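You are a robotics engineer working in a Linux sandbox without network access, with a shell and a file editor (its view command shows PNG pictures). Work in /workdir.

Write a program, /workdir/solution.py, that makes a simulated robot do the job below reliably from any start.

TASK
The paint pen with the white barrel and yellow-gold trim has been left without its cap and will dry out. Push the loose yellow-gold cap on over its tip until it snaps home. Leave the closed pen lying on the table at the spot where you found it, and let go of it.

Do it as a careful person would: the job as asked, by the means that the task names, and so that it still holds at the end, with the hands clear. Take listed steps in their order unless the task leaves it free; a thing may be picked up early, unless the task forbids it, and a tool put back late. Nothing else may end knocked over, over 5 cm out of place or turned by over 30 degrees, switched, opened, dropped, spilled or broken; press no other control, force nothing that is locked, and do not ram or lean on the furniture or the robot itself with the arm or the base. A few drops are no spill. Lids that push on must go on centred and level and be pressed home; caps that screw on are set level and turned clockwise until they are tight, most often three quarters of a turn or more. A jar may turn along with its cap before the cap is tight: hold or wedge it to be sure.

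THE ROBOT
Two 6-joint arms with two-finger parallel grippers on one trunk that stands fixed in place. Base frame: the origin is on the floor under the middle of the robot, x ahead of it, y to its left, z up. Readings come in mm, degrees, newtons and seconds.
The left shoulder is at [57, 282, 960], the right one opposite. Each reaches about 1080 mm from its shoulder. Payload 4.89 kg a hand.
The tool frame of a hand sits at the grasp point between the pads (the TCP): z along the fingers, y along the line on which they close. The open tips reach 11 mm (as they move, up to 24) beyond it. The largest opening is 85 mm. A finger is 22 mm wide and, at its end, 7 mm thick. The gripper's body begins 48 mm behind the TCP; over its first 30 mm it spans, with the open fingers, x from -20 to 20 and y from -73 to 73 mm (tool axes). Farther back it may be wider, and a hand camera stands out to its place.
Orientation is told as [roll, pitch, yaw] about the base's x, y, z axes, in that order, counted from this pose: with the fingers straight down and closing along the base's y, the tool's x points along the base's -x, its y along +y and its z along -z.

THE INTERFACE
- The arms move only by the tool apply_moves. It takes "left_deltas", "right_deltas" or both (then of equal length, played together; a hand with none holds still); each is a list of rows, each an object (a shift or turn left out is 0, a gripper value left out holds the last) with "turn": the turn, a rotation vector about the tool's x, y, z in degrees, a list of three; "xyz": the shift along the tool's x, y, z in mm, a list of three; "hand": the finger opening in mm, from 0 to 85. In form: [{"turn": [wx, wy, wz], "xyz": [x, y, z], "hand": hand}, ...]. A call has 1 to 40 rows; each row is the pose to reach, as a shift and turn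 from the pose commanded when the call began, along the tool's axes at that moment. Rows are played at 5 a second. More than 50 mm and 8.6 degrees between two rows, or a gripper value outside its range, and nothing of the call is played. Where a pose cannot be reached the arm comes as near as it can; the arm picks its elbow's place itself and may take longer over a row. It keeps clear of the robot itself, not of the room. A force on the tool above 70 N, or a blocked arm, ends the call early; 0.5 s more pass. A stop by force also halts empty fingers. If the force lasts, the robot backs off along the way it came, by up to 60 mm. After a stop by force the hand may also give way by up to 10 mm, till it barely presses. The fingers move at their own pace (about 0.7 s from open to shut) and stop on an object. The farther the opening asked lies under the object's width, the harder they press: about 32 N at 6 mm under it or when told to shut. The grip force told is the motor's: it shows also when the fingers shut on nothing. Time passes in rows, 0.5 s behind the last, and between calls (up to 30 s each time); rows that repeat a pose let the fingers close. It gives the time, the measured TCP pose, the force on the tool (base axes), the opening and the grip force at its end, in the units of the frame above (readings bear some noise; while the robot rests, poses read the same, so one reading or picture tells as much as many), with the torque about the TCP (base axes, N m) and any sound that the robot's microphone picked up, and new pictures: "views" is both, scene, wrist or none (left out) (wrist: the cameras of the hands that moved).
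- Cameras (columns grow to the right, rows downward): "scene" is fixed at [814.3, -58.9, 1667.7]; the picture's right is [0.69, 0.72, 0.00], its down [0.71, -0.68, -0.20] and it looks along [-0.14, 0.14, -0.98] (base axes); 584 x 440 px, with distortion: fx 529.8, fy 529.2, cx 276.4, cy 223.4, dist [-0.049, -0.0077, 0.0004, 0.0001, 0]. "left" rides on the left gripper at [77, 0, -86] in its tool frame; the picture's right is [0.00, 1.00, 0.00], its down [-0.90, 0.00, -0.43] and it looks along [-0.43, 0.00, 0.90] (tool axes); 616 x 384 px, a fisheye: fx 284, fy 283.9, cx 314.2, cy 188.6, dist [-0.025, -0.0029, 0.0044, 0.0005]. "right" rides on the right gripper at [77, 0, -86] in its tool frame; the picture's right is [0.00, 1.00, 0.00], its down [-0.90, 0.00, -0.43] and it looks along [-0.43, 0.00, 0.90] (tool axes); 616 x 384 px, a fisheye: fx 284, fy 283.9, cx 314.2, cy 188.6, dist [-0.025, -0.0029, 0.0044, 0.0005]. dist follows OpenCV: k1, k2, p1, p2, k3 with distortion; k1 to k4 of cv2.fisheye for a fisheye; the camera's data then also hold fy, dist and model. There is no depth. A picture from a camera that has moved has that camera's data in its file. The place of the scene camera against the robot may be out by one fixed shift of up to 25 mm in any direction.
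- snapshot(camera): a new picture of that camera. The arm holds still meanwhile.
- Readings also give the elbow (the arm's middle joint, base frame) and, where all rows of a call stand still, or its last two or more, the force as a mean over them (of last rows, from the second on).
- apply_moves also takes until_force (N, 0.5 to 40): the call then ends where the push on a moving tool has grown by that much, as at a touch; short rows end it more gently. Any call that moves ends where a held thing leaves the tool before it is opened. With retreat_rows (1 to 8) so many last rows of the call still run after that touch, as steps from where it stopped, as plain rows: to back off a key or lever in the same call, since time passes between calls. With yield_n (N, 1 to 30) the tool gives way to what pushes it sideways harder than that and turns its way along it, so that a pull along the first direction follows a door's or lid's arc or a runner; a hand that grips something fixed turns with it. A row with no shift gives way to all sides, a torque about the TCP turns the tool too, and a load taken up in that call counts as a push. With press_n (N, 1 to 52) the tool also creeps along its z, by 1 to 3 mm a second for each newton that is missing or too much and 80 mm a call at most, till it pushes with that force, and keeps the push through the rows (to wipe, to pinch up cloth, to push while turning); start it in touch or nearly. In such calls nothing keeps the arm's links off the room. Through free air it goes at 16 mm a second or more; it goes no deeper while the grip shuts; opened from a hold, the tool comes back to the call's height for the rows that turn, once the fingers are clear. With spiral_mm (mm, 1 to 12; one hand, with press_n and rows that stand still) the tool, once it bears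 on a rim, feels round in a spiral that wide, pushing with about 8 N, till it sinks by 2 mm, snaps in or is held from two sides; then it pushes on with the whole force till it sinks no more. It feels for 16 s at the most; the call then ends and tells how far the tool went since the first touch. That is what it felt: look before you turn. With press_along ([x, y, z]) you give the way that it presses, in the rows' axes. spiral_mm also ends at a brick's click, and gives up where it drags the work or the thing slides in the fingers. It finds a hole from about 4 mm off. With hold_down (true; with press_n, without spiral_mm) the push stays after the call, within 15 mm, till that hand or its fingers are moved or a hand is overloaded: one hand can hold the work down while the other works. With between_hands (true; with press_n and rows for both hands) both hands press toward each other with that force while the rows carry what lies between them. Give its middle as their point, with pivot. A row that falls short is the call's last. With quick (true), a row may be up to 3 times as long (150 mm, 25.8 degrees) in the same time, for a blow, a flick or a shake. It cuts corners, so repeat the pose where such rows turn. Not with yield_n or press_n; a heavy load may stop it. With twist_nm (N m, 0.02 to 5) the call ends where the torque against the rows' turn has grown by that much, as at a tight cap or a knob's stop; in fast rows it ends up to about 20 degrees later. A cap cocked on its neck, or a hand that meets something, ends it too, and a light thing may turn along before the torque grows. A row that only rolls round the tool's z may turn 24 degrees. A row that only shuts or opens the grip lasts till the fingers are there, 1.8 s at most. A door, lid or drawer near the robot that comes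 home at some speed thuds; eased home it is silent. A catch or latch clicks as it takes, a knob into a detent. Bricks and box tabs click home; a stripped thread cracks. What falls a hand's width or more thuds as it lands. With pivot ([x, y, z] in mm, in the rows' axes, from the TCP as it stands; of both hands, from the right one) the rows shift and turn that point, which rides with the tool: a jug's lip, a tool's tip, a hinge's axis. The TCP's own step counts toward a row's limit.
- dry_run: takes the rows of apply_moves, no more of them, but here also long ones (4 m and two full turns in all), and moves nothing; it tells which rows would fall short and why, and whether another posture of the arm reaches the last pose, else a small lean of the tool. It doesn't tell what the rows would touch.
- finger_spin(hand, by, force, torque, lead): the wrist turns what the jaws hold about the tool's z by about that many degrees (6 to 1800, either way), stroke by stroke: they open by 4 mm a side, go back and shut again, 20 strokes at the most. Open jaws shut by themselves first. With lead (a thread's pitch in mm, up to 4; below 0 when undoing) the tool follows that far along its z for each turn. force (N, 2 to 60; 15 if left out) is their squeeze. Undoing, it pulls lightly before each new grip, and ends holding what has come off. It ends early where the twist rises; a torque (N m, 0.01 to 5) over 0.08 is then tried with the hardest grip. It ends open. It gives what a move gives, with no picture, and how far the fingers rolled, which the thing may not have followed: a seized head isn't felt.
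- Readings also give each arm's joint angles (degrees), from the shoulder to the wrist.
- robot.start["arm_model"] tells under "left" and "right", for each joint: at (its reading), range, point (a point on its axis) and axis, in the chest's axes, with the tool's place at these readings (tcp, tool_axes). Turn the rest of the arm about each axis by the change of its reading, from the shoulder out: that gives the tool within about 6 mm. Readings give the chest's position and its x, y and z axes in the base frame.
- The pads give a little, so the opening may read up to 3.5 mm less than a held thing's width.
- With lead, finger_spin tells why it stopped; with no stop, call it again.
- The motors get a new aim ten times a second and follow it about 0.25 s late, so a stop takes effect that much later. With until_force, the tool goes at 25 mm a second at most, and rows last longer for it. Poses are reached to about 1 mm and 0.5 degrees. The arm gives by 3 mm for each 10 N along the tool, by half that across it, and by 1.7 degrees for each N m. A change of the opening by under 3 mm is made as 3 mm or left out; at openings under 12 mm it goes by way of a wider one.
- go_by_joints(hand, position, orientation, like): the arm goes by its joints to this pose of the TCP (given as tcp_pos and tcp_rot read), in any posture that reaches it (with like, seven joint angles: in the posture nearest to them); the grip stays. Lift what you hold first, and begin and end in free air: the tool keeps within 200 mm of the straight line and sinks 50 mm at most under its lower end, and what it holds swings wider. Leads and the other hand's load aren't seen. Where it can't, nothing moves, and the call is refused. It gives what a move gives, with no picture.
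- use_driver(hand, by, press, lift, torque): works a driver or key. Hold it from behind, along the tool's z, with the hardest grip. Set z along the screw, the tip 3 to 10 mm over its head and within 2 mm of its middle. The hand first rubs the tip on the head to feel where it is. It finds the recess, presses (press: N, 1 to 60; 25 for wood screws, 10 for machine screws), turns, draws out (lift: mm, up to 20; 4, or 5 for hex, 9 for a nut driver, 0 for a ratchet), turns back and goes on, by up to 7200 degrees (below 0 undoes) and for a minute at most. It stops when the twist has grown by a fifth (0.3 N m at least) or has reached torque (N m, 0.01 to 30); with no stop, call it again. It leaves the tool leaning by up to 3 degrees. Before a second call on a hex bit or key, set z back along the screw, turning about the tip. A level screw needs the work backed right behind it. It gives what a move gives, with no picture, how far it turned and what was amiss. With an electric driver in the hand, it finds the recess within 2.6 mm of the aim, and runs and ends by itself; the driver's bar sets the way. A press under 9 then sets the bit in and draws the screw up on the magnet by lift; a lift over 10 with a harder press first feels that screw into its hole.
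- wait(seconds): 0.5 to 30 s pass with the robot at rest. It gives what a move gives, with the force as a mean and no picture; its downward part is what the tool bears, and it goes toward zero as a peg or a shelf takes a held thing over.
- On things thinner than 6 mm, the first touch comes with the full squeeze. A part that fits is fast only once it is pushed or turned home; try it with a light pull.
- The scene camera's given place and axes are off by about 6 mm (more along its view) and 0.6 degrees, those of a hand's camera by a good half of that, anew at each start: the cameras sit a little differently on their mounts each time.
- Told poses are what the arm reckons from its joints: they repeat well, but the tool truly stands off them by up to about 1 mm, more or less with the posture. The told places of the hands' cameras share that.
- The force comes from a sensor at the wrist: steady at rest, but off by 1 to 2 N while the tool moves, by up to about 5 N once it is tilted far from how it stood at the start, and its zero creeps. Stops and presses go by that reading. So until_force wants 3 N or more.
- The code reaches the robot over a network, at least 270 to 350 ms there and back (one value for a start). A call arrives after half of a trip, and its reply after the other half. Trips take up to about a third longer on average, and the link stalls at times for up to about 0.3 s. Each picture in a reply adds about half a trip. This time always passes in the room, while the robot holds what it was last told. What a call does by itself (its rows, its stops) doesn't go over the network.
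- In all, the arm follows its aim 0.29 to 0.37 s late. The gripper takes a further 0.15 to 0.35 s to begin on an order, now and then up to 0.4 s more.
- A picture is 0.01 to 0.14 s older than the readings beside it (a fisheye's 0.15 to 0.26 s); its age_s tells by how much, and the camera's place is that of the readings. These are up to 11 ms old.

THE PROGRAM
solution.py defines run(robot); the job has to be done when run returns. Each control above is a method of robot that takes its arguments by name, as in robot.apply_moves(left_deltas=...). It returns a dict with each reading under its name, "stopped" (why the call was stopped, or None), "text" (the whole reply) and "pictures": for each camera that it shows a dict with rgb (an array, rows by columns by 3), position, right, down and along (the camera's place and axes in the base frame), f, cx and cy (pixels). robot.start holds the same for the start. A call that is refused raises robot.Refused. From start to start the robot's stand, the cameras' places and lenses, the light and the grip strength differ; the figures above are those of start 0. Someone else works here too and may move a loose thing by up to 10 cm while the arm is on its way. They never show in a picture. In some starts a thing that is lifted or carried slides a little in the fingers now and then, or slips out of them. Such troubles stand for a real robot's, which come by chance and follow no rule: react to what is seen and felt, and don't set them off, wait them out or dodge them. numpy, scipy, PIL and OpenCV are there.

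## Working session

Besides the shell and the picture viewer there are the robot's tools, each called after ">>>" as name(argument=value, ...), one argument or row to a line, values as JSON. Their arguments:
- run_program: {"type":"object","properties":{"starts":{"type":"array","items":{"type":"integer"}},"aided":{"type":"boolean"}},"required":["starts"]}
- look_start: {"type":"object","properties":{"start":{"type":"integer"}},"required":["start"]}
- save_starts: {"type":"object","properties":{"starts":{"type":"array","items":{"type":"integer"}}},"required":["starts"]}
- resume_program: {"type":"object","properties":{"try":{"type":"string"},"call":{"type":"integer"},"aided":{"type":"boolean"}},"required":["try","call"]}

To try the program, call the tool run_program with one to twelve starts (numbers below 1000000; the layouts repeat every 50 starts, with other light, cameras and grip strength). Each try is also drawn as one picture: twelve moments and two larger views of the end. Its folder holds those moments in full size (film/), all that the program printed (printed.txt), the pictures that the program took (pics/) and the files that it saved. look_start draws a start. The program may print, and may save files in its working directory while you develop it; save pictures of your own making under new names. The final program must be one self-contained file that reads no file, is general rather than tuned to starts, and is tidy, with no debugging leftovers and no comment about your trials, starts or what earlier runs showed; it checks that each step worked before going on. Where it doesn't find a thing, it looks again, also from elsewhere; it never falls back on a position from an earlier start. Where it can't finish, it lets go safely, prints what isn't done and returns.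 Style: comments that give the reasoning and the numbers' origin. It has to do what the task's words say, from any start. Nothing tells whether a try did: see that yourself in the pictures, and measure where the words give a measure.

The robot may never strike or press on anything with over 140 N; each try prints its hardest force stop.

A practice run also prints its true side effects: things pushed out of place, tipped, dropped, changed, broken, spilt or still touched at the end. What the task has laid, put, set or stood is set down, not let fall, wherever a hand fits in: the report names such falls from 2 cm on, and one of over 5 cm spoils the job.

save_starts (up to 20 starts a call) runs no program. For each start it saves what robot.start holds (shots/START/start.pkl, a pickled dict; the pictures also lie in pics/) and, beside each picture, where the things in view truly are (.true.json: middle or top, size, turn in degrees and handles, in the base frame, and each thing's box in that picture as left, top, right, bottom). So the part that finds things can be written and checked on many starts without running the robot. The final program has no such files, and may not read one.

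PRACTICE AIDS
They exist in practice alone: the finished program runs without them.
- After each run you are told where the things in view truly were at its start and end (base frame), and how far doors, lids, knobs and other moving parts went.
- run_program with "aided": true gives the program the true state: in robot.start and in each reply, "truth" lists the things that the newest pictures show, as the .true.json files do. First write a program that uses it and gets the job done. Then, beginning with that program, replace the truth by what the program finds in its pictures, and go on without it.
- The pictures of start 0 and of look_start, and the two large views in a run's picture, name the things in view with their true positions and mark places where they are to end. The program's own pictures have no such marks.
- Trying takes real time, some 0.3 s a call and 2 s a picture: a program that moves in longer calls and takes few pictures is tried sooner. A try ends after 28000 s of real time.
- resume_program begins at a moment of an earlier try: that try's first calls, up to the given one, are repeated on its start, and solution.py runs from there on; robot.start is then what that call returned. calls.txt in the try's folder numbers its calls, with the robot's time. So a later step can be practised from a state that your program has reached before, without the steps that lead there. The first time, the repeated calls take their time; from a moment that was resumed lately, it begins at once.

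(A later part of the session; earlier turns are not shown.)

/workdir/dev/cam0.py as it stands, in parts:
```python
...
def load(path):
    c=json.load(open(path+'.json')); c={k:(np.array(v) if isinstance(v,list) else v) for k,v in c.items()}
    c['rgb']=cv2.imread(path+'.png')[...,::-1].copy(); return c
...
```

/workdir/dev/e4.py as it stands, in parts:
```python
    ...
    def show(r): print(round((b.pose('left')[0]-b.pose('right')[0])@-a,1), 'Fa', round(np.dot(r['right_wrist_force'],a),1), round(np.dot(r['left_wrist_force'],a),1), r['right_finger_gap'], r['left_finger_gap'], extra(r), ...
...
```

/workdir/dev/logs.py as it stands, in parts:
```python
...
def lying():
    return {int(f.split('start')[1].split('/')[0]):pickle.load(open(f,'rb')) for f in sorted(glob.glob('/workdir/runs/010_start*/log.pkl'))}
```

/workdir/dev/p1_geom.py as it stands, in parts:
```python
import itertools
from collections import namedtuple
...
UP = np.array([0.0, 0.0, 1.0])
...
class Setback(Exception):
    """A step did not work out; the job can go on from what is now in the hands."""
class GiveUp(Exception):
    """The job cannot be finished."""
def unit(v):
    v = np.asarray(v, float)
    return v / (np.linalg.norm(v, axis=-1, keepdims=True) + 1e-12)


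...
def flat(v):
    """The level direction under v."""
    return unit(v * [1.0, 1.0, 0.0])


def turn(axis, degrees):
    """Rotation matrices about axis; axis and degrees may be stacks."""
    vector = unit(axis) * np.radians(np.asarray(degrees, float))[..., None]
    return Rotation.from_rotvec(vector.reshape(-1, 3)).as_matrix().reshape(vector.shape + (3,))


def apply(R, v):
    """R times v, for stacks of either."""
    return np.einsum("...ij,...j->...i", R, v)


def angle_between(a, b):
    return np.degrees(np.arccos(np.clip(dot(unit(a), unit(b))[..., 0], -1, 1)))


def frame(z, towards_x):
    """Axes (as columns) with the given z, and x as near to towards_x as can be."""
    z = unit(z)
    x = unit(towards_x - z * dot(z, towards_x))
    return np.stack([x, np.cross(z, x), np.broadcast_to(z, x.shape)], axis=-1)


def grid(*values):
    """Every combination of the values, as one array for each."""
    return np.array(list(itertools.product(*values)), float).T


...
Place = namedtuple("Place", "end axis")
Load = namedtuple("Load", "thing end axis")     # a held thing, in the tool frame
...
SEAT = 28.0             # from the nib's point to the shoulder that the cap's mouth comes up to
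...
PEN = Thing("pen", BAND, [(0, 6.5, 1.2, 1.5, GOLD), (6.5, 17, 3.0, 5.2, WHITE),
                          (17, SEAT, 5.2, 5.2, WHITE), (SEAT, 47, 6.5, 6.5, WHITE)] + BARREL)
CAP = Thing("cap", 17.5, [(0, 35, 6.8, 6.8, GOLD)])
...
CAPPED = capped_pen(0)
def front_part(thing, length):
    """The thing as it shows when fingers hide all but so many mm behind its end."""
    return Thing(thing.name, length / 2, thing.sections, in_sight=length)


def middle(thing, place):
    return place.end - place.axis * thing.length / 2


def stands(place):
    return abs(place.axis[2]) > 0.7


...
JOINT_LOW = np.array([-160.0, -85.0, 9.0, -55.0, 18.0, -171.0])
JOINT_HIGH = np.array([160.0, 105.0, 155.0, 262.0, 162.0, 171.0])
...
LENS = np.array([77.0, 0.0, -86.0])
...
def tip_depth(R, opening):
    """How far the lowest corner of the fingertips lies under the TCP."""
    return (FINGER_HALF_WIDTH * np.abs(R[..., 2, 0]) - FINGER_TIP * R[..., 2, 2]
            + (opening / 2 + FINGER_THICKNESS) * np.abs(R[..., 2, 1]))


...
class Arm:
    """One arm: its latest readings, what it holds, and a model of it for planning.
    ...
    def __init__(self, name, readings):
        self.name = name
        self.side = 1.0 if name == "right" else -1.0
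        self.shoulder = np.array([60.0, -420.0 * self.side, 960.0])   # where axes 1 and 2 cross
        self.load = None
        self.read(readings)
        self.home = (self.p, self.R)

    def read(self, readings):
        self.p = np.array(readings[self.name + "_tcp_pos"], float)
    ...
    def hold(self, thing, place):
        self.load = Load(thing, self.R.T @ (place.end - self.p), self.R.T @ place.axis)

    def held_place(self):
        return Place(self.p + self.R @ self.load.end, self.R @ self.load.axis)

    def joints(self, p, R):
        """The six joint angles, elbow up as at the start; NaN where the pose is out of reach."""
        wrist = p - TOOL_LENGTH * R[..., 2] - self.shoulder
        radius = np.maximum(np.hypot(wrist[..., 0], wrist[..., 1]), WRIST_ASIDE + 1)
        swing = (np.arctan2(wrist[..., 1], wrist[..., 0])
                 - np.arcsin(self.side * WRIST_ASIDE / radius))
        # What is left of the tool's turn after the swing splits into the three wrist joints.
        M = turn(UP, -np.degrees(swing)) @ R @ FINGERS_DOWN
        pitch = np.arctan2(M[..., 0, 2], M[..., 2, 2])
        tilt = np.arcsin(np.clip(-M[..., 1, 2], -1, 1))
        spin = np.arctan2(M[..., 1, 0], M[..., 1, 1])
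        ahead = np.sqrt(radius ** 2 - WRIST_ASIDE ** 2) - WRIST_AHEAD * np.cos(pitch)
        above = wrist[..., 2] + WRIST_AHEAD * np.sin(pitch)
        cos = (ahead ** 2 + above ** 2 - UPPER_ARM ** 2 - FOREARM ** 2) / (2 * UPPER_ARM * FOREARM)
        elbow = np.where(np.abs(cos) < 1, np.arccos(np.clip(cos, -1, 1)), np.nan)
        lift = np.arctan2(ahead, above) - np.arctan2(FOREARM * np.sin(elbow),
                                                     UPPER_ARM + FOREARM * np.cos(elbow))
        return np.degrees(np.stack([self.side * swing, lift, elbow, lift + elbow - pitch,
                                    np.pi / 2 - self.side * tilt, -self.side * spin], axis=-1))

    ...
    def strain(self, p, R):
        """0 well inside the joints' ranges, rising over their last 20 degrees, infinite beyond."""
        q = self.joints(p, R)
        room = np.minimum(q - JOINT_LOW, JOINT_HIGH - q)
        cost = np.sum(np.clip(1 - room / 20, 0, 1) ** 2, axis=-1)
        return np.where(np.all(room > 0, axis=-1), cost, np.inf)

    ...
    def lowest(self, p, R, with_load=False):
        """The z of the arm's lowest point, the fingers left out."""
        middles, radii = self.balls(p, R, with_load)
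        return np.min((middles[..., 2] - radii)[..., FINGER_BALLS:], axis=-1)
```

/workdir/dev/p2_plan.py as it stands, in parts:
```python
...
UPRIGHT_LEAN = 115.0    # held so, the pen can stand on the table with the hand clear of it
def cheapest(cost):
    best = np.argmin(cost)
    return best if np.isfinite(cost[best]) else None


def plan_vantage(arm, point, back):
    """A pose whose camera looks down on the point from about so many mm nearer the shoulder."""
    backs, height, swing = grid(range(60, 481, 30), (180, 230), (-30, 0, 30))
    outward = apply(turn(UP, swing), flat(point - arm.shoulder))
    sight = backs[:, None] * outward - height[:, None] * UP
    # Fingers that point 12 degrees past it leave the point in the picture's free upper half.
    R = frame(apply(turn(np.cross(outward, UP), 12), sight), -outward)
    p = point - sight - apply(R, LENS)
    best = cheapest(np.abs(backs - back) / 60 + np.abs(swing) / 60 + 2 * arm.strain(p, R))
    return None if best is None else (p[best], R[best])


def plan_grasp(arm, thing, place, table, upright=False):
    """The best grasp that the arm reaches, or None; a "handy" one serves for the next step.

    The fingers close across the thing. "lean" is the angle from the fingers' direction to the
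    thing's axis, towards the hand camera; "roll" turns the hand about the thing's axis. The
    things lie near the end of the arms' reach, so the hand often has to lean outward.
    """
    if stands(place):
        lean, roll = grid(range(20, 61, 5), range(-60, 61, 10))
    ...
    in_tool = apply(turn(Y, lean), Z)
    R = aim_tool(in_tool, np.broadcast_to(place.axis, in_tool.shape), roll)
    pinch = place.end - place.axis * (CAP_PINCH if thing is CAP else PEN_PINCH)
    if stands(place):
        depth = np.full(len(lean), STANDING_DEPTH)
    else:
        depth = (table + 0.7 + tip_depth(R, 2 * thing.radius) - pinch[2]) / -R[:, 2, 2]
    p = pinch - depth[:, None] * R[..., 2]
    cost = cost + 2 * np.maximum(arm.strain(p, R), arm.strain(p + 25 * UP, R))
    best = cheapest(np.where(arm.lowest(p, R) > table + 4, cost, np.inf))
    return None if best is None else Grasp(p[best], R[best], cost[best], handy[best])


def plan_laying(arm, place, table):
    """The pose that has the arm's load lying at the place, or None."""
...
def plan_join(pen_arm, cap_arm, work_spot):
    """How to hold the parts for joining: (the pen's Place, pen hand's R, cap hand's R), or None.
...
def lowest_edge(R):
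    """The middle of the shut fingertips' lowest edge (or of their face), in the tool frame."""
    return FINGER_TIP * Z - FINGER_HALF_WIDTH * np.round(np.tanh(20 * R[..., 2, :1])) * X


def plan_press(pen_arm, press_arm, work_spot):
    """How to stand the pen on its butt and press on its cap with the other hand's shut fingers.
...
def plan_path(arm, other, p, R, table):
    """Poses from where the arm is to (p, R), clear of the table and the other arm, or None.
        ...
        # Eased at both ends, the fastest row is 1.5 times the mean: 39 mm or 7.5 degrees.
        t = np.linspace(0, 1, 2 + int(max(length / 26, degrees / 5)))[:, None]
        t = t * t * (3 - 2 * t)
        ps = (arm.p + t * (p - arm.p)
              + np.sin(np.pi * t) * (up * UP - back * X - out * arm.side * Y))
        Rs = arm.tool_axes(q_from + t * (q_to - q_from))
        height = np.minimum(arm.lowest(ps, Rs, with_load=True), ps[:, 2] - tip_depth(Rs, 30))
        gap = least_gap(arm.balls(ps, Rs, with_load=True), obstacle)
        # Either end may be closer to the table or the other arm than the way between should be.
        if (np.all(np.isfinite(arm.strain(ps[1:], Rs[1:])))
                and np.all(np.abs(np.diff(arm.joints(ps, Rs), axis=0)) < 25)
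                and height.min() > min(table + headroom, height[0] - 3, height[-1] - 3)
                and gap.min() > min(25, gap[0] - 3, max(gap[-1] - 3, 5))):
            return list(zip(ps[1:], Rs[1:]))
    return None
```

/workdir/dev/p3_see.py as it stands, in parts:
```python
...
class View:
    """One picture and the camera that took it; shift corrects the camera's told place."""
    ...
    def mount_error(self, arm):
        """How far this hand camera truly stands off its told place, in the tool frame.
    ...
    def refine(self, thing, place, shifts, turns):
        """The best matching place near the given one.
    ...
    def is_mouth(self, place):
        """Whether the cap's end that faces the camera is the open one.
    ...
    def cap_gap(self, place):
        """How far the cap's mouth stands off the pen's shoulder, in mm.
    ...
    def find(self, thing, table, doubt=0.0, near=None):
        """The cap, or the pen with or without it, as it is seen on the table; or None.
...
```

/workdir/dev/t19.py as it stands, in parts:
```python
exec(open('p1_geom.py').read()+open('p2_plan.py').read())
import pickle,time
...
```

```bash
cd /workdir/dev; python - <<'EOF'
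s=open('p1_geom.py').read()
s=s.replace('''        self.load = None
        self.read(readings)
''','''        self.load = None
        self.unsure = False     # of how the load sits in the fingers
        self.mount = None       # the hand camera's offset, once it is measured
        self.read(readings)
''')
s=s.replace("elbow = np.where(np.abs(cos) < 1, np","elbow = np.where(np.abs(cos) < 1.03, np")
s=s.replace('''    def held_place(self):
        return Place(self.p + self.R @ self.load.end, self.R @ self.load.axis)
''','''    def held_place(self):
        return Place(self.p + self.R @ self.load.end, self.R @ self.load.axis)

    def carrying(self, place, R):
        """The pose with axes R that has the load's end at the place."""
        return place.end - R @ self.load.end, R
''')
s=s.replace('''def stands(place):''','''def lying(thing, centre, axis, table):
    """The place of a thing that lies on the table under centre, pointing along the level axis."""
    return Place(np.append(centre[:2], table + thing.radius) + axis * thing.length / 2, axis)


def end_for_end(place):
    return Place(place.end - place.axis * CAP.length, -place.axis)


def stands(place):''')
open('p1_geom.py','w').write(s)

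s=open('p2_plan.py').read()
a=s.index('def plan_vantage'); b=s.index('def plan_grasp')
s=s[:a]+'''def plan_vantage(arm, point, back, height, directions=None):
    """A pose whose camera looks down on the point from about so far back and so high, or None.

    It looks roughly along one of the level directions, or else away from the shoulder.
    """
    directions = [flat(point - arm.shoulder)] if directions is None else directions
    which, swing, farther = grid(range(len(directions)), (-25, 0, 25), range(0, 301, 30))
    outward = apply(turn(UP, swing), np.array(directions)[which.astype(int)])
    sight = (back + farther)[:, None] * outward - height * UP
    # Fingers that point 12 degrees past it leave the point in the picture's free upper half.
    R = frame(apply(turn(np.cross(outward, UP), 12), sight), -outward)
    p = point - sight - apply(R, LENS)
    best = cheapest(farther / 40 + np.abs(swing) / 50 + 2 * arm.strain(p, R)
                    + np.nansum(np.abs(arm.joints(p, R) - arm.joints(arm.p, arm.R)), axis=-1) / 400)
    return None if best is None else (p[best], R[best])


'''+s[b:]
s=s.replace("arm.strain(p + 25 * UP, R))\n    best = cheapest(np.where(arm.lowest(p, R) > table + 4","arm.strain(p + 30 * UP, R))\n    best = cheapest(np.where(arm.lowest(p, R) > table + 4")
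s=s.replace('''        # Either end may be closer to the table or the other arm than the way between should be.
        if (np.all(np.isfinite(arm.strain(ps[1:], Rs[1:])))
                and np.all(np.abs(np.diff(arm.joints(ps, Rs), axis=0)) < 25)
''','''        q = arm.joints(ps, Rs)
        # The ends may be nearer a joint's limit, the table or the other arm than the way between
        # should be.
        if (np.all(q > np.minimum(JOINT_LOW, q_from - 2))
                and np.all(q < np.maximum(JOINT_HIGH, q_from + 2))
                and np.all(np.abs(np.diff(q, axis=0)) < 25)
''')
open('p2_plan.py','w').write(s)
EOF
cat > p4_rig.py <<'EOF'
# ---------------------------------------------------------------- the controls

USUAL_TABLE = 750.0     # only where the search for the table's height begins
WIDE, AJAR = 85.0, 32.0     # openings: out of the camera's way, and round the pen or the cap


class Rig:
    """The robot's controls, in the base frame. Each move checks that the loads are still held."""

    def __init__(self, robot):
        self.robot = robot
        self.arms = [Arm(name, robot.start) for name in ("left", "right")]
        self.table = USUAL_TABLE
        self.last_seen = {}     # a point for PEN and one for CAP
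        self.sounds = ""
        for arm in self.arms:
            self.view(arm, robot.start["pictures"][arm.name])

    def other(self, arm):
        return self.arms[arm is self.arms[0]]

    def remember(self, thing, place):
        self.last_seen[CAP if thing is CAP else PEN] = middle(thing, place)

    def scene(self):
        return View(self.robot.snapshot(camera="scene")["pictures"]["scene"])

    def view(self, arm, picture=None):
        picture = picture or self.robot.snapshot(camera=arm.name)["pictures"][arm.name]
        if arm.mount is None and arm.gap > WIDE - 2:
            shift, score = View(picture).mount_error(arm)
            arm.mount = shift if score > 0.45 else None     # a true match is 0.55 to 0.8
        return View(picture, 0.0 if arm.mount is None else arm.R @ arm.mount)

    def play(self, arm, rows, **options):
        """One call. Tells whether it ended at the touch that until_force asked for."""
        try:
            reply = self.robot.apply_moves(**{arm.name + "_deltas": rows}, **options)
        except self.robot.Refused as refusal:
            raise Setback(f"a move was refused: {refusal}")
        self.sounds += str(reply.get("heard") or "")
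        stopped = reply["stopped"]
        touched = bool(stopped) and "until_force" in options and "as was asked" in stopped
        if stopped and not touched:
            reply = self.robot.wait(seconds=1)      # fingers that lost their load shut meanwhile
        slipped = []
        for each in self.arms:
            each.read(reply)
            if each.load:
                self.remember(each.load.thing, each.held_place())
                if each.gap < each.load.thing.radius:
                    slipped.append(each.load.thing.name)
                    each.load = None
        if slipped:
            raise Setback(f"the {' and the '.join(slipped)} slipped out of the fingers")
        if stopped and not touched:
            arm.unsure = True
            raise Setback(f"a move was stopped: {stopped}")
        return touched

    def follow(self, arm, poses, opening=None, **options):
        """Go through the poses, in calls short enough to turn by less than 180 degrees."""
        for first in range(0, len(poses), 22):
            rows = [{"xyz": (arm.R.T @ (p - arm.p)).tolist(),
                     "turn": Rotation.from_matrix(arm.R.T @ R).as_rotvec(degrees=True).tolist(),
                     **({} if opening is None else {"hand": opening})}
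                    for p, R in poses[first:first + 22]]
            if self.play(arm, rows, **options):
                return True
        return False

    def glide(self, arm, p, R=None, step=10.0, **options):
        """A short straight move, of step mm or 4 degrees a row at most."""
        twist = Rotation.from_matrix(arm.R.T @ (arm.R if R is None else R)).as_rotvec(degrees=True)
        count = 1 + int(max(np.linalg.norm(p - arm.p) / step, np.linalg.norm(twist) / 4))
        return self.follow(arm, [
            (arm.p + t * (p - arm.p), arm.R @ turn(twist, t * np.linalg.norm(twist)))
            for t in np.arange(1, count + 1) / count], **options)

    def nudge(self, arm, shift):
        """Shift the arm's aim, which under load lies beyond the tool, and let the force settle."""
        self.play(arm, [{"xyz": (arm.R.T @ shift).tolist()}] * 3)

    def travel(self, arm, p, R, opening=None):
        poses = plan_path(arm, self.other(arm), p, R, self.table)
        if poses is None:
            raise Setback(f"there is no free way for the {arm.name} arm")
        self.follow(arm, poses, opening)
        if np.linalg.norm(arm.p - p) > 8:
            raise Setback(f"the {arm.name} arm fell short")

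    def bring(self, arm, place, **options):
        """Put the load at a place close by, with the least turn of the hand."""
        axis = arm.held_place().axis
        R = turn(np.cross(axis, place.axis), angle_between(axis, place.axis)) @ arm.R
        return self.glide(arm, *arm.carrying(place, R), step=5, **options)

    def grip(self, arm, opening):
        self.play(arm, [{"hand": opening}] * 2)

    def let_go(self, arm):
        """Open and draw back: along the fingers, then inward too, where the reach would end."""
        arm.load, arm.unsure = None, False
        self.grip(arm, AJAR - 4)
        back = -arm.R[:, 2]
        self.follow(arm, [(arm.p + along * back - inward * X, arm.R)
                          for along, inward in ((8, 0), (22, 0), (36, 4), (50, 10))])

    def park(self, arm):
        if np.linalg.norm(arm.p - arm.home[0]) > 10:
            self.travel(arm, *arm.home)

    def make_room(self, arm, point):
        """Get the other arm away from where this one is going to work."""
        other = self.other(arm)
        if not other.load:
            self.park(other)
            return
        # Two hands with their cameras, each up to 110 mm from its TCP, and a margin.
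        short = 260 - other.side * (point[1] - other.p[1])
        if short > 10:
            other.unsure = True     # so that it puts its load down, if it can't get there
            self.travel(other, other.p - other.side * short * Y, other.R)
            other.unsure = False


EOF
cat > p5_job.py <<'EOF'
# ---------------------------------------------------------------- the job

HOVERS = (110, 60, 30)      # mm short of a grasp at which the hand looks again
HARDEST_PUSH = 47.0         # N; a push fit takes 45 at most
FLUSH = 1.2                 # mm; a snapped cap measures 0.3 at most, a loose one 1.5 or more


class Job:
    """The steps of the job. Which one comes next follows from what is in the hands."""

    def __init__(self, robot):
        self.rig = Rig(robot)
        self.first_view = View(robot.start["pictures"]["scene"])
        self.pen_arm, self.cap_arm = self.rig.arms
        self.spot = None            # the pen's Place when it was first seen
        self.cap_spot = None        # ... and the cap's middle
        self.table_felt = False
        self.snapped = False
        self.misses = 0

    def step(self):
        """Take the next step. Tells whether the job is done."""
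        pen_arm, cap_arm = self.pen_arm, self.cap_arm
        if self.spot is None:
            self.survey()
        elif not pen_arm.load:
            self.fetch(pen_arm, PEN)
        elif pen_arm.load.thing is PEN:
            if cap_arm.load:
                self.join()
            else:
                self.fetch(cap_arm, CAP)
        elif self.snapped:
            return self.finish()
        elif angle_between(pen_arm.load.axis, Z) > UPRIGHT_LEAN - 6:
            self.press_home()
        else:
            self.put_down(pen_arm)      # to take it again in the grip for pressing
        return False

    def recover(self):
        """After a setback: empty hands draw back, and a load that may sit badly is put down."""
        rig = self.rig
        for arm in rig.arms:
            if not arm.load and arm.p[2] < rig.table + PEN.length + 80 and arm.gap < WIDE - 2:
                rig.let_go(arm)
        for arm in rig.arms:
            if arm.load and arm.unsure:
                self.put_down(arm)

    def work_spot(self):
        """Halfway between where the two things lay: the table is known to be free there."""
        pen = middle(PEN, self.spot)
        cap = pen if self.cap_spot is None else self.cap_spot
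        return np.append((pen + cap)[:2] / 2, self.rig.table)

    # ------------------------------------------------------------ finding

    def survey(self):
        """Measure where the pen lies, and with it the table's height."""
        rig = self.rig
        first = self.first_view.find(PEN, rig.table, doubt=50)
        height = first.place.end[2] - PEN.radius if first else rig.table
        cap = self.first_view.find(CAP, height)
        for seen in filter(None, (first, cap)):
            rig.remember(seen.thing, seen.place)
        if first and cap and cap.place.end[1] > first.place.end[1]:
            self.cap_arm, self.pen_arm = rig.arms
        # From well back, the hand leaves the pen in the scene camera's sight.
        place = self.search(self.pen_arm, PEN, back=290, doubt=50).place
        rig.table = place.end[2] - PEN.radius
        # The scene camera is too far off its told place to measure by, but it shows well whether
        # the pen has been moved since the start.
        now = first and rig.scene().find(PEN, height)
        if now and np.linalg.norm(now.place.end - first.place.end) > 8:
            place = Place(place.end + first.place.end - now.place.end, first.place.axis)
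        self.spot = place
        if first and cap:
            self.cap_spot = middle(CAP, cap.place) + place.end - first.place.end

    def points_to_search(self, arm, thing):
        rig = self.rig
        if thing in rig.last_seen:
            yield rig.last_seen[thing]
        rig.park(arm)
        seen = rig.scene().find(thing, rig.table, doubt=0 if thing is CAP else 40)
        if seen:
            yield middle(seen.thing, seen.place)
        # A vantage takes in about 400 by 300 mm. With no hint, the sweep covers the arms' reach.
        around = rig.last_seen.get(thing, rig.last_seen.get(PEN, 850 * X))
        for ahead, aside in itertools.product((0, 160, -120), (0, -230, 230)):
            yield around + ahead * X + aside * Y

    def search(self, arm, thing, back=80, doubt=0.0):
        """Find a thing with the arm's camera. Steep views tell best how the cap lies or stands."""
        rig = self.rig
        for point in self.points_to_search(arm, thing):
            point = np.append(point[:2], rig.table)
            pose = plan_vantage(arm, point, back, 190 + doubt)
            if pose is None:
                continue
            rig.make_room(arm, point)
            rig.travel(arm, *pose, opening=WIDE)
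            seen = rig.view(arm).find(thing, rig.table, doubt)
            if seen:
                rig.remember(seen.thing, seen.place)
                return seen
        raise GiveUp(f"the {thing.name} is nowhere to be seen on the table")

    def tell_ends(self, arm, place):
        """Look into one end of the lying cap, to learn which is its mouth."""
        rig = self.rig
        pose = plan_vantage(arm, middle(CAP, place), 75, 110, [place.axis, -place.axis])
        if pose is None:
            return place
        rig.travel(arm, *pose)
        view = rig.view(arm)
        seen = view.find(CAP, rig.table, near=place.end)
        if seen is None:
            raise Setback("the cap went out of sight")
        place = seen.place
        if stands(place):
            return place
        if place.axis @ (view.eye - middle(CAP, place)) < 0:
            place = end_for_end(place)
        return place if view.is_mouth(place) else end_for_end(place)

    # ------------------------------------------------------------ picking up

    def fetch(self, arm, thing):
        """Pick a thing up. One that lies awkwardly is only moved to where it can be taken well."""
        rig = self.rig
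        seen = self.search(arm, thing)
        if seen.thing is PEN:
            self.snapped = False
        if thing is CAP and self.cap_spot is None:
            self.cap_spot = middle(CAP, seen.place)
        if thing is CAP and not stands(seen.place):
            seen = seen._replace(place=self.tell_ends(arm, seen.place))
        upright = seen.thing is CAPPED and not self.snapped

        def cost(hand):
            grasp = plan_grasp(hand, seen.thing, seen.place, rig.table, upright)
            return np.inf if grasp is None else grasp.cost + (0 if hand is arm else 12)

        hand = min(rig.arms, key=cost)
        if np.isinf(cost(hand)):
            raise GiveUp(f"the {thing.name} lies out of reach")
        if hand.load:
            self.put_back(hand)
        seen, grasp = self.approach(hand, seen, upright)
        self.pinch(hand, seen, grasp)
        if hand is not arm or not grasp.handy:
            self.put_back(hand)

    def approach(self, arm, seen, upright):
        """Come down over a thing by stages, looking again at each: someone may move it."""
        rig = self.rig
        level = 0
        for _ in range(15):
            thing, place = seen.thing, seen.place
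            grasp = plan_grasp(arm, thing, place, rig.table, upright)
            if grasp is None:
                raise Setback(f"the {thing.name} has got out of the {arm.name} hand's reach")
            if level == len(HOVERS):
                return seen, grasp
            hover = grasp.p + HOVERS[level] * (-grasp.R[:, 2] if stands(place) else UP)
            hovers = hover - np.arange(0, 60, 5)[:, None] * X   # the reach shrinks with the height
            hover = hovers[np.argmax(arm.strain(hovers, grasp.R) < 1)]
            rig.make_room(arm, middle(thing, place))
            rig.travel(arm, hover, grasp.R, opening=AJAR)
            seen = rig.view(arm).find(thing, rig.table, 0 if self.table_felt else 8,
                                      near=middle(thing, place))
            if seen is None or seen.thing is not thing or stands(seen.place) != stands(place):
                raise Setback(f"the {thing.name} is no longer seen as it was")
            if thing is CAP and seen.place.axis @ place.axis < 0:
                seen = seen._replace(place=end_for_end(seen.place))
            if not self.table_felt:
                rig.table = seen.place.end[2] - thing.radius
            rig.remember(thing, seen.place)
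            moved = (np.linalg.norm(seen.place.end - place.end) > (4 if level else 12)
                     or angle_between(seen.place.axis, place.axis) > 8)
            level = max(level - 1, 0) if moved else level + 1
        raise Setback(f"the {seen.thing.name} does not come to rest")

    def pinch(self, arm, seen, grasp):
        """Go down the last stretch by feel, close the fingers, lift, and check what they hold."""
        rig, (thing, place, _) = self.rig, seen
        if stands(place):
            rig.glide(arm, grasp.p - 28 * grasp.R[:, 2], grasp.R)
            clear = not rig.glide(arm, grasp.p, step=4, until_force=5)
        else:
            # A lying thing is only 13 mm high, so the tips feel for the table and close just over it.
            opening = 2 * thing.radius + 9
            rig.glide(arm, grasp.p + 25 * UP, grasp.R, opening=opening)
            clear = (not rig.glide(arm, grasp.p + 6 * UP, step=4, until_force=5)
                     and rig.glide(arm, grasp.p - 7 * UP, step=1, until_force=3))
            if clear:
                if not self.table_felt:
                    rig.table, self.table_felt = arm.p[2] - tip_depth(arm.R, opening), True
                rig.glide(arm, arm.p + 0.8 * UP)
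        if not clear:
            raise Setback(f"the fingers did not get down round the {thing.name}")
        rig.grip(arm, 0)
        if not 10 < arm.gap < 18:       # the pen is 13 mm thick, the cap across its clip 16
            raise Setback(f"the fingers missed the {thing.name}")
        arm.hold(thing, place)
        # Closing, the pads centre the thing and square it up.
        arm.load = Load(thing, arm.load.end * [1, 0, 1], unit(arm.load.axis * [1, 0, 1]))
        rig.glide(arm, arm.p + 18 * UP, step=5)
        self.check_load(arm)

    def check_load(self, arm):
        """See how the load sits; it may have slid along the pads or turned between them."""
        thing, place = arm.load.thing, arm.held_place()
        _, across, along = arm.R.T
        # The camera looks along the plane that the load turns in: only the long pen shows a turn.
        seen = self.rig.view(arm).refine(thing, place, np.array([7 * place.axis, across, along]),
                                         np.array([(0.3 if thing is CAP else 4) * across]))
        if seen.score < 0.4:            # a load in its place matches by 0.5 or more
            arm.unsure = True
            raise Setback(f"the {thing.name} does not sit in the fingers as it should")
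        arm.hold(thing, seen.place)

    # ------------------------------------------------------------ putting down

    def lay(self, arm, places):
        """Lay the load at the first of the places that the arm can reach, or else straight down."""
        rig = self.rig
        for place in places:
            pose = plan_laying(arm, place, rig.table)
            if pose and plan_path(arm, rig.other(arm), pose[0] + 18 * UP, pose[1], rig.table):
                rig.travel(arm, pose[0] + 18 * UP, pose[1])
                break
        # 5 N is enough to level a pen that has turned in the fingers and comes down end first.
        rig.glide(arm, np.append(arm.p[:2], rig.table - 10), step=2, until_force=5)
        rig.let_go(arm)

    def put_down(self, arm):
        """Lay the load right under where it is, turning it as little as can be."""
        thing, place = arm.load.thing, arm.held_place()
        axis = self.spot.axis if stands(place) else flat(place.axis)
        self.lay(arm, [lying(thing, middle(thing, place), turn(UP, degrees) @ axis, self.rig.table)
                       for degrees in (0, 30, -30, 70, -70, 120, -120, 180)])

    def put_back(self, arm):
        """Lay the pen at its spot, or the cap at its own, pointing so that it is easy to take."""
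        rig, thing = self.rig, arm.load.thing
        centre = self.cap_spot if thing is CAP else middle(PEN, self.spot)
        places = [lying(thing, centre, turn(UP, degrees) @ self.spot.axis, rig.table)
                  for degrees in (0, 30, -30, 60, -60, 90, -90, 135, -135, 180)]
        if thing is CAP:
            grasps = [plan_grasp(self.cap_arm, CAP, place, rig.table) for place in places]
            order = np.argsort([np.inf if grasp is None else grasp.cost for grasp in grasps])
            places = [places[k] for k in order]
        rig.make_room(arm, centre)
        self.lay(arm, places)

    def finish(self):
        """Lay the closed pen where it was found, and see that it lies there with its cap home."""
        rig, arm = self.rig, self.pen_arm
        rig.park(self.cap_arm)
        self.check_load(arm)
        self.put_back(arm)
        view = rig.view(arm)
        seen = view.find(PEN, rig.table, near=middle(PEN, self.spot))
        if seen is None:
            raise Setback("the pen is not seen where it was laid")
        self.snapped = seen.thing is CAPPED and view.cap_gap(seen.place) < FLUSH
        if not self.snapped:
            raise Setback("the cap is not home")
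        # The pen may roll by 7 mm, until it rests on the cap's clip.
        off = np.linalg.norm((middle(PEN, seen.place) - middle(PEN, self.spot))[:2])
        if off > 15 or angle_between(seen.place.axis, self.spot.axis) > 15:
            raise Setback(f"the pen lies {off:.0f} mm off its spot, or askew")
        return True

    # ------------------------------------------------------------ putting the cap on

    def join(self):
        """Hold the parts in line, then slide the cap on and push."""
        rig, pen_arm, cap_arm = self.rig, self.pen_arm, self.cap_arm
        plan = plan_join(pen_arm, cap_arm, self.work_spot())
        if plan is None:
            pen_arm.unsure = cap_arm.unsure = True
            raise Setback("held so, the parts cannot be brought together")
        pen, pen_R, cap_R = plan
        if plan_path(pen_arm, cap_arm, *pen_arm.carrying(pen, pen_R), rig.table) is None:
            rig.make_room(pen_arm, pen.end)
        rig.travel(pen_arm, *pen_arm.carrying(pen, pen_R))
        rig.travel(cap_arm, *cap_arm.carrying(Place(pen.end + 35 * pen.axis, -pen.axis), cap_R))
        self.line_up(pen)
        self.push_on()

    def line_up(self, planned):
        """Measure both parts with both hand cameras and correct, until the cap faces the nib."""
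        rig, pen_arm, cap_arm = self.rig, self.pen_arm, self.cap_arm
        for gap in (14, 7, 7, 7, 7):
            if angle_between(pen_arm.held_place().axis, planned.axis) > 3:
                rig.bring(pen_arm, planned)
            nib = pen_arm.held_place()
            rig.bring(cap_arm, Place(nib.end + gap * nib.axis, -nib.axis), until_force=5)
            views = [rig.view(pen_arm), rig.view(cap_arm)]
            for arm, parts, enough in ((pen_arm, [PEN, PEN], 0.3),
                                       (cap_arm, [front_part(CAP, 11), CAP], 0.4)):
                place, score = triangulate(views, parts, arm.held_place())
                if score < enough:      # true matches are about a third higher
                    arm.unsure = True
                    raise Setback(f"the {parts[1].name} is not seen where the fingers should hold it")
                arm.hold(parts[1], place)
            nib, mouth = pen_arm.held_place(), cap_arm.held_place()
            aside = np.linalg.norm(np.cross(mouth.end - nib.end, nib.axis))
            if gap < 10 and aside < 0.8 and angle_between(nib.axis, -mouth.axis) < 2.5:
                return
        cap_arm.unsure = True
        raise Setback("the cap does not come into line with the pen")

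    def push_on(self):
        """Slide the cap over the tip, push until it snaps or a grip yields, and try a light pull."""
        rig, pen_arm, cap_arm = self.rig, self.pen_arm, self.cap_arm
        axis, unloaded = pen_arm.held_place().axis, cap_arm.force

        def depth():
            return (pen_arm.held_place().end - cap_arm.held_place().end) @ axis

        def push():
            return (cap_arm.force - unloaded) @ axis

        def slide_on():
            rig.glide(cap_arm, cap_arm.p - (SEAT + 4 - depth()) * axis, step=3, until_force=6)

        # If either part slips now, it may hang from the other, so both would have to be put down.
        pen_arm.unsure = cap_arm.unsure = True
        rig.sounds = ""
        slide_on()
        reached = depth()
        if reached < SEAT - 8:          # the cap runs free to within 3 mm of the shoulder
            rig.glide(cap_arm, cap_arm.p + (reached + 30) * axis, step=5)
            # Stopped at the very nib, or twice over, it may be held the wrong way round.
            self.misses += 1
            pen_arm.unsure, cap_arm.unsure = False, reached < 3 or self.misses % 2 == 0
            raise Setback(f"the cap caught {reached:.0f} mm onto the tip")
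        # The two arms give by 1 mm for about 1.4 N, so a step adds about 5 N. Once the hands have
        # come closer than the seat allows, a part is sliding in the fingers.
        for _ in range(14):
            if "snap" in rig.sounds or push() > HARDEST_PUSH or depth() > SEAT + 2:
                break
            rig.nudge(cap_arm, -3.5 * axis)
        # Ease off into a pull of about 3 N; it takes 5 or more to pull a snapped cap off. Taking
        # the arms for stiffer than they are (1.8 N a mm) keeps from overshooting.
        deepest = depth()
        for _ in range(8):
            if push() < -2.5 or depth() < deepest - 2.5:
                break
            rig.nudge(cap_arm, (push() + 3.5) / 1.8 * axis)
        self.snapped = push() < -2.5
        if not self.snapped:
            slide_on()
        pen_arm.load, pen_arm.unsure = pen_arm.load._replace(thing=CAPPED), False
        rig.let_go(cap_arm)

    def press_home(self):
        """For grips too weak for the push: stand the pen on the table and press on its cap."""
        rig, pen_arm, press_arm = self.rig, self.pen_arm, self.cap_arm
        plan = plan_press(pen_arm, press_arm, self.work_spot())
        pen_arm.unsure = True
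        if plan is None:
            raise Setback("held so, the pen cannot be stood up for pressing")
        pen, pen_R, press_R = plan
        raised = Place(pen.end + 10 * UP, UP)
        rig.park(press_arm)
        rig.travel(pen_arm, *pen_arm.carrying(raised, pen_R))
        self.check_load(pen_arm)
        rig.bring(pen_arm, raised)
        if not rig.glide(pen_arm, pen_arm.p - 18 * UP, step=1.5, until_force=4):
            raise Setback("the pen's butt did not meet the table")
        pen = pen_arm.held_place()
        on_top = pen.end - CAPPED.front * pen.axis - press_R @ lowest_edge(press_R)
        rig.travel(press_arm, on_top + 25 * UP, press_R, opening=0)
        unloaded = press_arm.force
        rig.sounds = ""
        if not rig.glide(press_arm, on_top - 6 * UP, step=2, until_force=4):
            raise Setback("the fingers did not meet the cap's top")
        # One arm alone gives by 3 mm for 10 N along the tool, so a step adds about 7 N.
        touch = press_arm.p[2]
        for _ in range(12):
            self.snapped = "snap" in rig.sounds or (press_arm.force - unloaded)[2] > HARDEST_PUSH
            if self.snapped or press_arm.p[2] < touch - 12:
                break
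            rig.nudge(press_arm, -2 * UP)
        rig.glide(press_arm, press_arm.p + 45 * UP - 8 * X)
        if not self.snapped:
            raise Setback("the pen gave way under the press")
        rig.glide(pen_arm, pen_arm.p + 12 * UP, step=4)
        pen_arm.unsure = False

    # ------------------------------------------------------------ leaving

    def leave(self):
        """Put down what is still held, and take both hands back to where they began."""
        rig = self.rig
        for arm in (self.cap_arm, self.pen_arm):
            for action in (self.put_back, self.put_down, lambda hand: self.lay(hand, [])):
                with contextlib.suppress(Setback):
                    if arm.load:
                        action(arm)
            with contextlib.suppress(Setback):
                if arm.gap < AJAR - 8:
                    rig.let_go(arm)
                rig.park(arm)


def run(robot):
    job = Job(robot)
    setbacks, troubled = 0, False
    try:
        # With no trouble the job takes 5 steps, or 8 if the cap has to be pressed home.
        for _ in range(50):
            try:
                if troubled:
                    job.recover()
                    troubled = False
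                if job.step():
                    print("Done: the cap is snapped home and the pen lies where it was found.")
                    return
            except Setback as setback:
                print(f"Setback: {setback}.")
                setbacks, troubled = setbacks + 1, True
                if setbacks > 15:
                    break
        raise GiveUp("too many steps went wrong")
    except GiveUp as reason:
        left = "laid at its spot" if job.snapped else "capped"
        print(f"Not done: the pen is not {left}, because {reason}.")
    finally:
        job.leave()
EOF
sed -i 's/^import itertools/import contextlib\nimport itertools/' p1_geom.py
cat > dbg.py <<'EOF'


# ---- development only
import pickle,functools
np.set_printoptions(precision=1,suppress=True)
T=[0.]
def wrap(cls,name,show=None):
    f=getattr(cls,name)
    @functools.wraps(f)
    def g(self,*a,**k):
        if show is None: print(f'[{T[0]:.0f}] {name}',*[x.name for x in a if hasattr(x,'name')])
        r=f(self,*a,**k)
        if show: show(self,r,*a,**k)
        return r
    setattr(cls,name,g)
for n in 'survey fetch join press_home put_down put_back finish recover tell_ends'.split(): wrap(Job,n)
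_read=Arm.read
def read(self,r): T[0]=r['time_s']; _read(self,r)
Arm.read=read
VERB=0
def sf(self,r,th,*a,**k):
    if VERB or r is None: print('    find',th.name,r and (r.thing.name,middle(r.thing,r.place),r.place.axis*100,round(float(r.score),2)))
wrap(View,'find',sf)
wrap(Job,'survey',lambda s,r:print('    spot',middle(PEN,s.spot),s.spot.axis*100,'table',round(s.rig.table,1),'cap',s.cap_spot))
wrap(Job,'approach',lambda s,r,a,*x:print('    at',middle(r[0].thing,r[0].place),r[0].place.axis*100,round(float(r[0].score),2),'cost',round(r[1].cost,1),'table',round(s.rig.table,1)))
wrap(Job,'check_load',lambda s,r,a:print('    load',a.load.end,round(float(angle_between(a.load.axis,Z)),1),'gap',a.gap,'table',round(s.rig.table,1)))
wrap(View,'cap_gap',lambda s,r,p:print('    cap_gap',round(r,2)))
wrap(View,'is_mouth',lambda s,r,p:print('    is_mouth',r,p.axis*100))
_tri=triangulate
def triangulate(v,parts,pl):
    r=_tri(v,parts,pl); print('    tri',parts[1].name,f'{np.linalg.norm(r[0].end-pl.end):.1f}mm {angle_between(r[0].axis,pl.axis):.1f}deg {r[1]:.2f}',end=';' if parts[1] is PEN else '\n'); return r
_nudge=Rig.nudge
def nudge(self,arm,shift):
    _nudge(self,arm,shift); o=self.other(arm)
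    d=(o.held_place().end-arm.held_place().end)@o.held_place().axis if arm.load else arm.p[2]
    print(f' ({d:.1f} {arm.force@(o.held_place().axis):.0f}|{np.linalg.norm(np.cross(arm.force,o.held_place().axis)):.0f}{self.sounds and "*"})',end='')
Rig.nudge=nudge
wrap(Job,'push_on',lambda s,r:print('  snapped',s.snapped,s.rig.sounds))
wrap(Job,'press_home',lambda s,r:print('  snapped',s.snapped,s.rig.sounds))
EOF
cat > mk.sh <<'EOF'
#!/bin/sh
cd /workdir/dev; cat p0_head.py p1_geom.py p3_see.py p2_plan.py p4_rig.py p5_job.py "$@" > ../solution.py; python -m py_compile ../solution.py
EOF
chmod +x mk.sh; : > p0_head.py; ./mk.sh dbg.py; wc ../solution.py
```

```text
 1307  8197 64348 ../solution.py
```

>>> run_program(
  starts=[2,9,11],
)

```text
start 2: the program ran to its end; ended at 771 s after 367 calls; force stops 0; side effects: gold marker was pushed out of place; picture: runs/011_start2/film.png
truly, at the start (base frame, mm): paint pen middle [971.0, 113.0, 766.0], turned -1.0 degrees
truly, at the end (base frame, mm): paint pen middle [977.0, 127.0, 766.0], turned 60.0 degrees
truly, parts that move: brayer roller turns from 0 (shut) to 360 (open) degrees: 0.3 at the start, 0.3 to 0.3 on the way, 0.3 at the end; sepia ink pad lid turns from 0 (shut) to 170 (open) degrees: -0 at the start, -0 to -0 on the way, -0 at the end; teal paint flip lid turns from 0 (shut) to 160 (open) degrees: -0 at the start, -0 to -0 on the way, -0 at the end; heat tool switch slides from 0 (shut) to 12 (open) mm: 0 at the start, 0 to 0 on the way, 0 at the end
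left pen
    at [1039.4   -6.1  766.2] [-64.3 -76.6   0. ] 0.44 cost 11.0 table 759.7
Setback: the pen does not sit in the fingers as it should.
[218] recover
[218] put_down right
[226] fetch left pen
    at [1036.7   -4.7  766.2] [-65. -76.   0.] 0.45 cost 10.8 table 759.7
Setback: the pen does not sit in the fingers as it should.
[263] recover
[263] put_down right
[272] fetch left pen
    at [1036.4   -4.5  766.2] [-65.6 -75.5   0. ] 0.46 cost 10.7 table 759.7
Setback: the pen does not sit in the fingers as it should.
[308] recover
[308] put_down right
[317] fetch left pen
    at [1038.8   -5.5  766.2] [-66.1 -75.    0. ] 0.43 cost 10.8 table 759.7
Setback: the pen slipped out of the fingers.
[355] recover
[359] fetch left pen
    at [1033.9   -4.   766.2] [-66.6 -74.6   0. ] 0.47 cost 10.4 table 759.7
Setback: the pen does not sit in the fingers as it should.
[395] recover
[395] put_down right
[404] fetch left pen
    at [1033.1   -3.   766.2] [-67.  -74.2   0. ] 0.46 cost 10.3 table 759.7
Setback: the pen does not sit in the fingers as it should.
[440] recover
[440] put_down right
[449] fetch left pen
    at [1033.7   -4.4  766.2] [-66.5 -74.7   0. ] 0.45 cost 10.4 table 759.7
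Setback: the pen does not sit in the fingers as it should.
[485] recover
[485] put_down right
[494] fetch left pen
    at [1035.1   -4.5  766.2] [-67.  -74.2   0. ] 0.47 cost 10.5 table 759.7
Setback: the pen does not sit in the fingers as it should.
[529] recover
[529] put_down right
[538] fetch left pen
    at [1036.3   -5.3  766.2] [-66.8 -74.5   0. ] 0.47 cost 10.6 table 759.7
Setback: the pen does not sit in the fingers as it should.
[574] recover
[574] put_down right
[582] fetch left pen
    at [1033.3   -3.8  766.2] [-66.9 -74.3   0. ] 0.46 cost 10.3 table 759.7
Setback: the pen does not sit in the fingers as it should.
[618] recover
[618] put_down right
[627] fetch left pen
    at [1032.8   -3.7  766.2] [-67.5 -73.8   0. ] 0.47 cost 10.3 table 759.7
Setback: the pen does not sit in the fingers as it should.
[663] recover
[663] put_down right
[672] fetch left pen
    at [1033.2   -3.4  766.2] [-67.4 -73.9   0. ] 0.46 cost 10.3 table 759.7
Setback: the pen does not sit in the fingers as it should.
[708] recover
[708] put_down right
[716] fetch left pen
    at [1032.2   -2.4  766.2] [-67.7 -73.6   0. ] 0.48 cost 10.2 table 759.7
Setback: the pen does not sit in the fingers as it should.
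Not done: the pen is not capped, because too many steps went wrong.
[752] put_back right

start 9: the program ran to its end; ended at 124 s after 62 calls; force stops 0; side effects: none; picture: runs/011_start9/film.png
truly, at the start (base frame, mm): paint pen middle [921.0, 63.0, 766.0], turned -1.0 degrees; pen cap middle [930.0, -149.0, 777.0], turned -90.0 degrees
truly, at the end (base frame, mm): paint pen middle [919.0, 63.0, 768.0], turned 4.0 degrees
truly, parts that move: brayer roller turns from 0 (shut) to 360 (open) degrees: 0.3 at the start, 0.3 to 0.3 on the way, 0.3 at the end; sepia ink pad lid turns from 0 (shut) to 170 (open) degrees: -0 at the start, -0 to -0 on the way, -0 at the end; teal paint flip lid turns from 0 (shut) to 160 (open) degrees: -0 at the start, -0 to -0 on the way, -0 at the end; heat tool switch slides from 0 (shut) to 12 (open) mm: 0 at the start, 0 to 0 on the way, 0 at the end
[0] survey
    spot [919.1  64.9 765.9] [  1.5 100.    0. ] table 759.4 cap [ 925.6 -149.4  776.9]
[5] fetch left pen
    at [921.6  63.5 764.6] [  1.6 100.    0. ] 0.69 cost 0.4 table 758.1
    load [65.6  0.1 17.5] 95.2 gap 12.7 table 760.2
[31] fetch right cap
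    at [ 927.9 -149.2  777.7] [   0.    0. -100.] 0.64 cost 0.0 table 760.2
    load [15.  -0.2 35.6] 35.0 gap 16.1 table 760.2
[52] join
    tri pen 2.4mm 0.6deg 0.49;    tri cap 3.0mm 0.4deg 0.74
    tri pen 0.3mm 0.1deg 0.47;    tri cap 0.5mm 0.4deg 0.73
 (25.2 5|2) (25.3 8|1) (25.8 13|1) (26.6 16|1*) (26.6 4|2*) (26.4 -2|3*) (26.4 -2|3*)  snapped True snap
[94] finish
    load [67.2  0.1 14.7] 95.9 gap 12.7 table 760.2
[102] put_back left
    cap_gap -0.24
Done: the cap is snapped home and the pen lies where it was found.

start 11: the program ran to its end; ended at 122 s after 61 calls; force stops 0; side effects: none; picture: runs/011_start11/film.png
truly, at the start (base frame, mm): paint pen middle [871.0, 163.0, 766.0], turned -1.0 degrees; pen cap middle [880.0, -49.0, 777.0], turned -90.0 degrees
truly, at the end (base frame, mm): paint pen middle [876.0, 160.0, 767.0], turned 179.0 degrees; pen cap middle [876.0, 213.0, 766.0], turned -1.0 degrees
truly, parts that move: brayer roller turns from 0 (shut) to 360 (open) degrees: 0.3 at the start, 0.3 to 0.3 on the way, 0.3 at the end; sepia ink pad lid turns from 0 (shut) to 170 (open) degrees: -0 at the start, -0 to -0 on the way, -0 at the end; heat tool switch slides from 0 (shut) to 12 (open) mm: 0 at the start, 0 to 0 on the way, 0 at the end; teal paint flip lid turns from 0 (shut) to 160 (open) degrees: -0 at the start, -0 to -0 on the way, -0 at the end
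[0] survey
    spot [870.  161.4 768. ] [ -0. 100.   0.] table 761.5 cap [875.  -52.3 779. ]
[5] fetch left pen
    at [871.  161.9 764.8] [  1.4 100.    0. ] 0.71 cost 0.0 table 758.3
    load [65.8  0.4 21.4] 89.4 gap 12.2 table 759.9
[32] fetch right cap
    at [877.3 -47.9 777.4] [   0.    0. -100.] 0.64 cost 0.0 table 759.9
    load [17.2  0.3 37.8] 35.4 gap 16.0 table 759.9
[53] join
    tri pen 2.7mm 0.1deg 0.45;    tri cap 3.7mm 0.9deg 0.69
    tri pen 0.4mm 0.1deg 0.46;    tri cap 0.5mm 0.5deg 0.69
 (26.1 8|2) (26.4 13|2) (26.7 19|2) (27.5 23|3*) (27.4 0|1*) (27.4 -2|1*)  snapped True snap
[93] finish
    load [67.9  0.1 18.4] 90.4 gap 12.2 table 759.9
[102] put_back left
    cap_gap -0.1
Done: the cap is snapped home and the pen lies where it was found.
```

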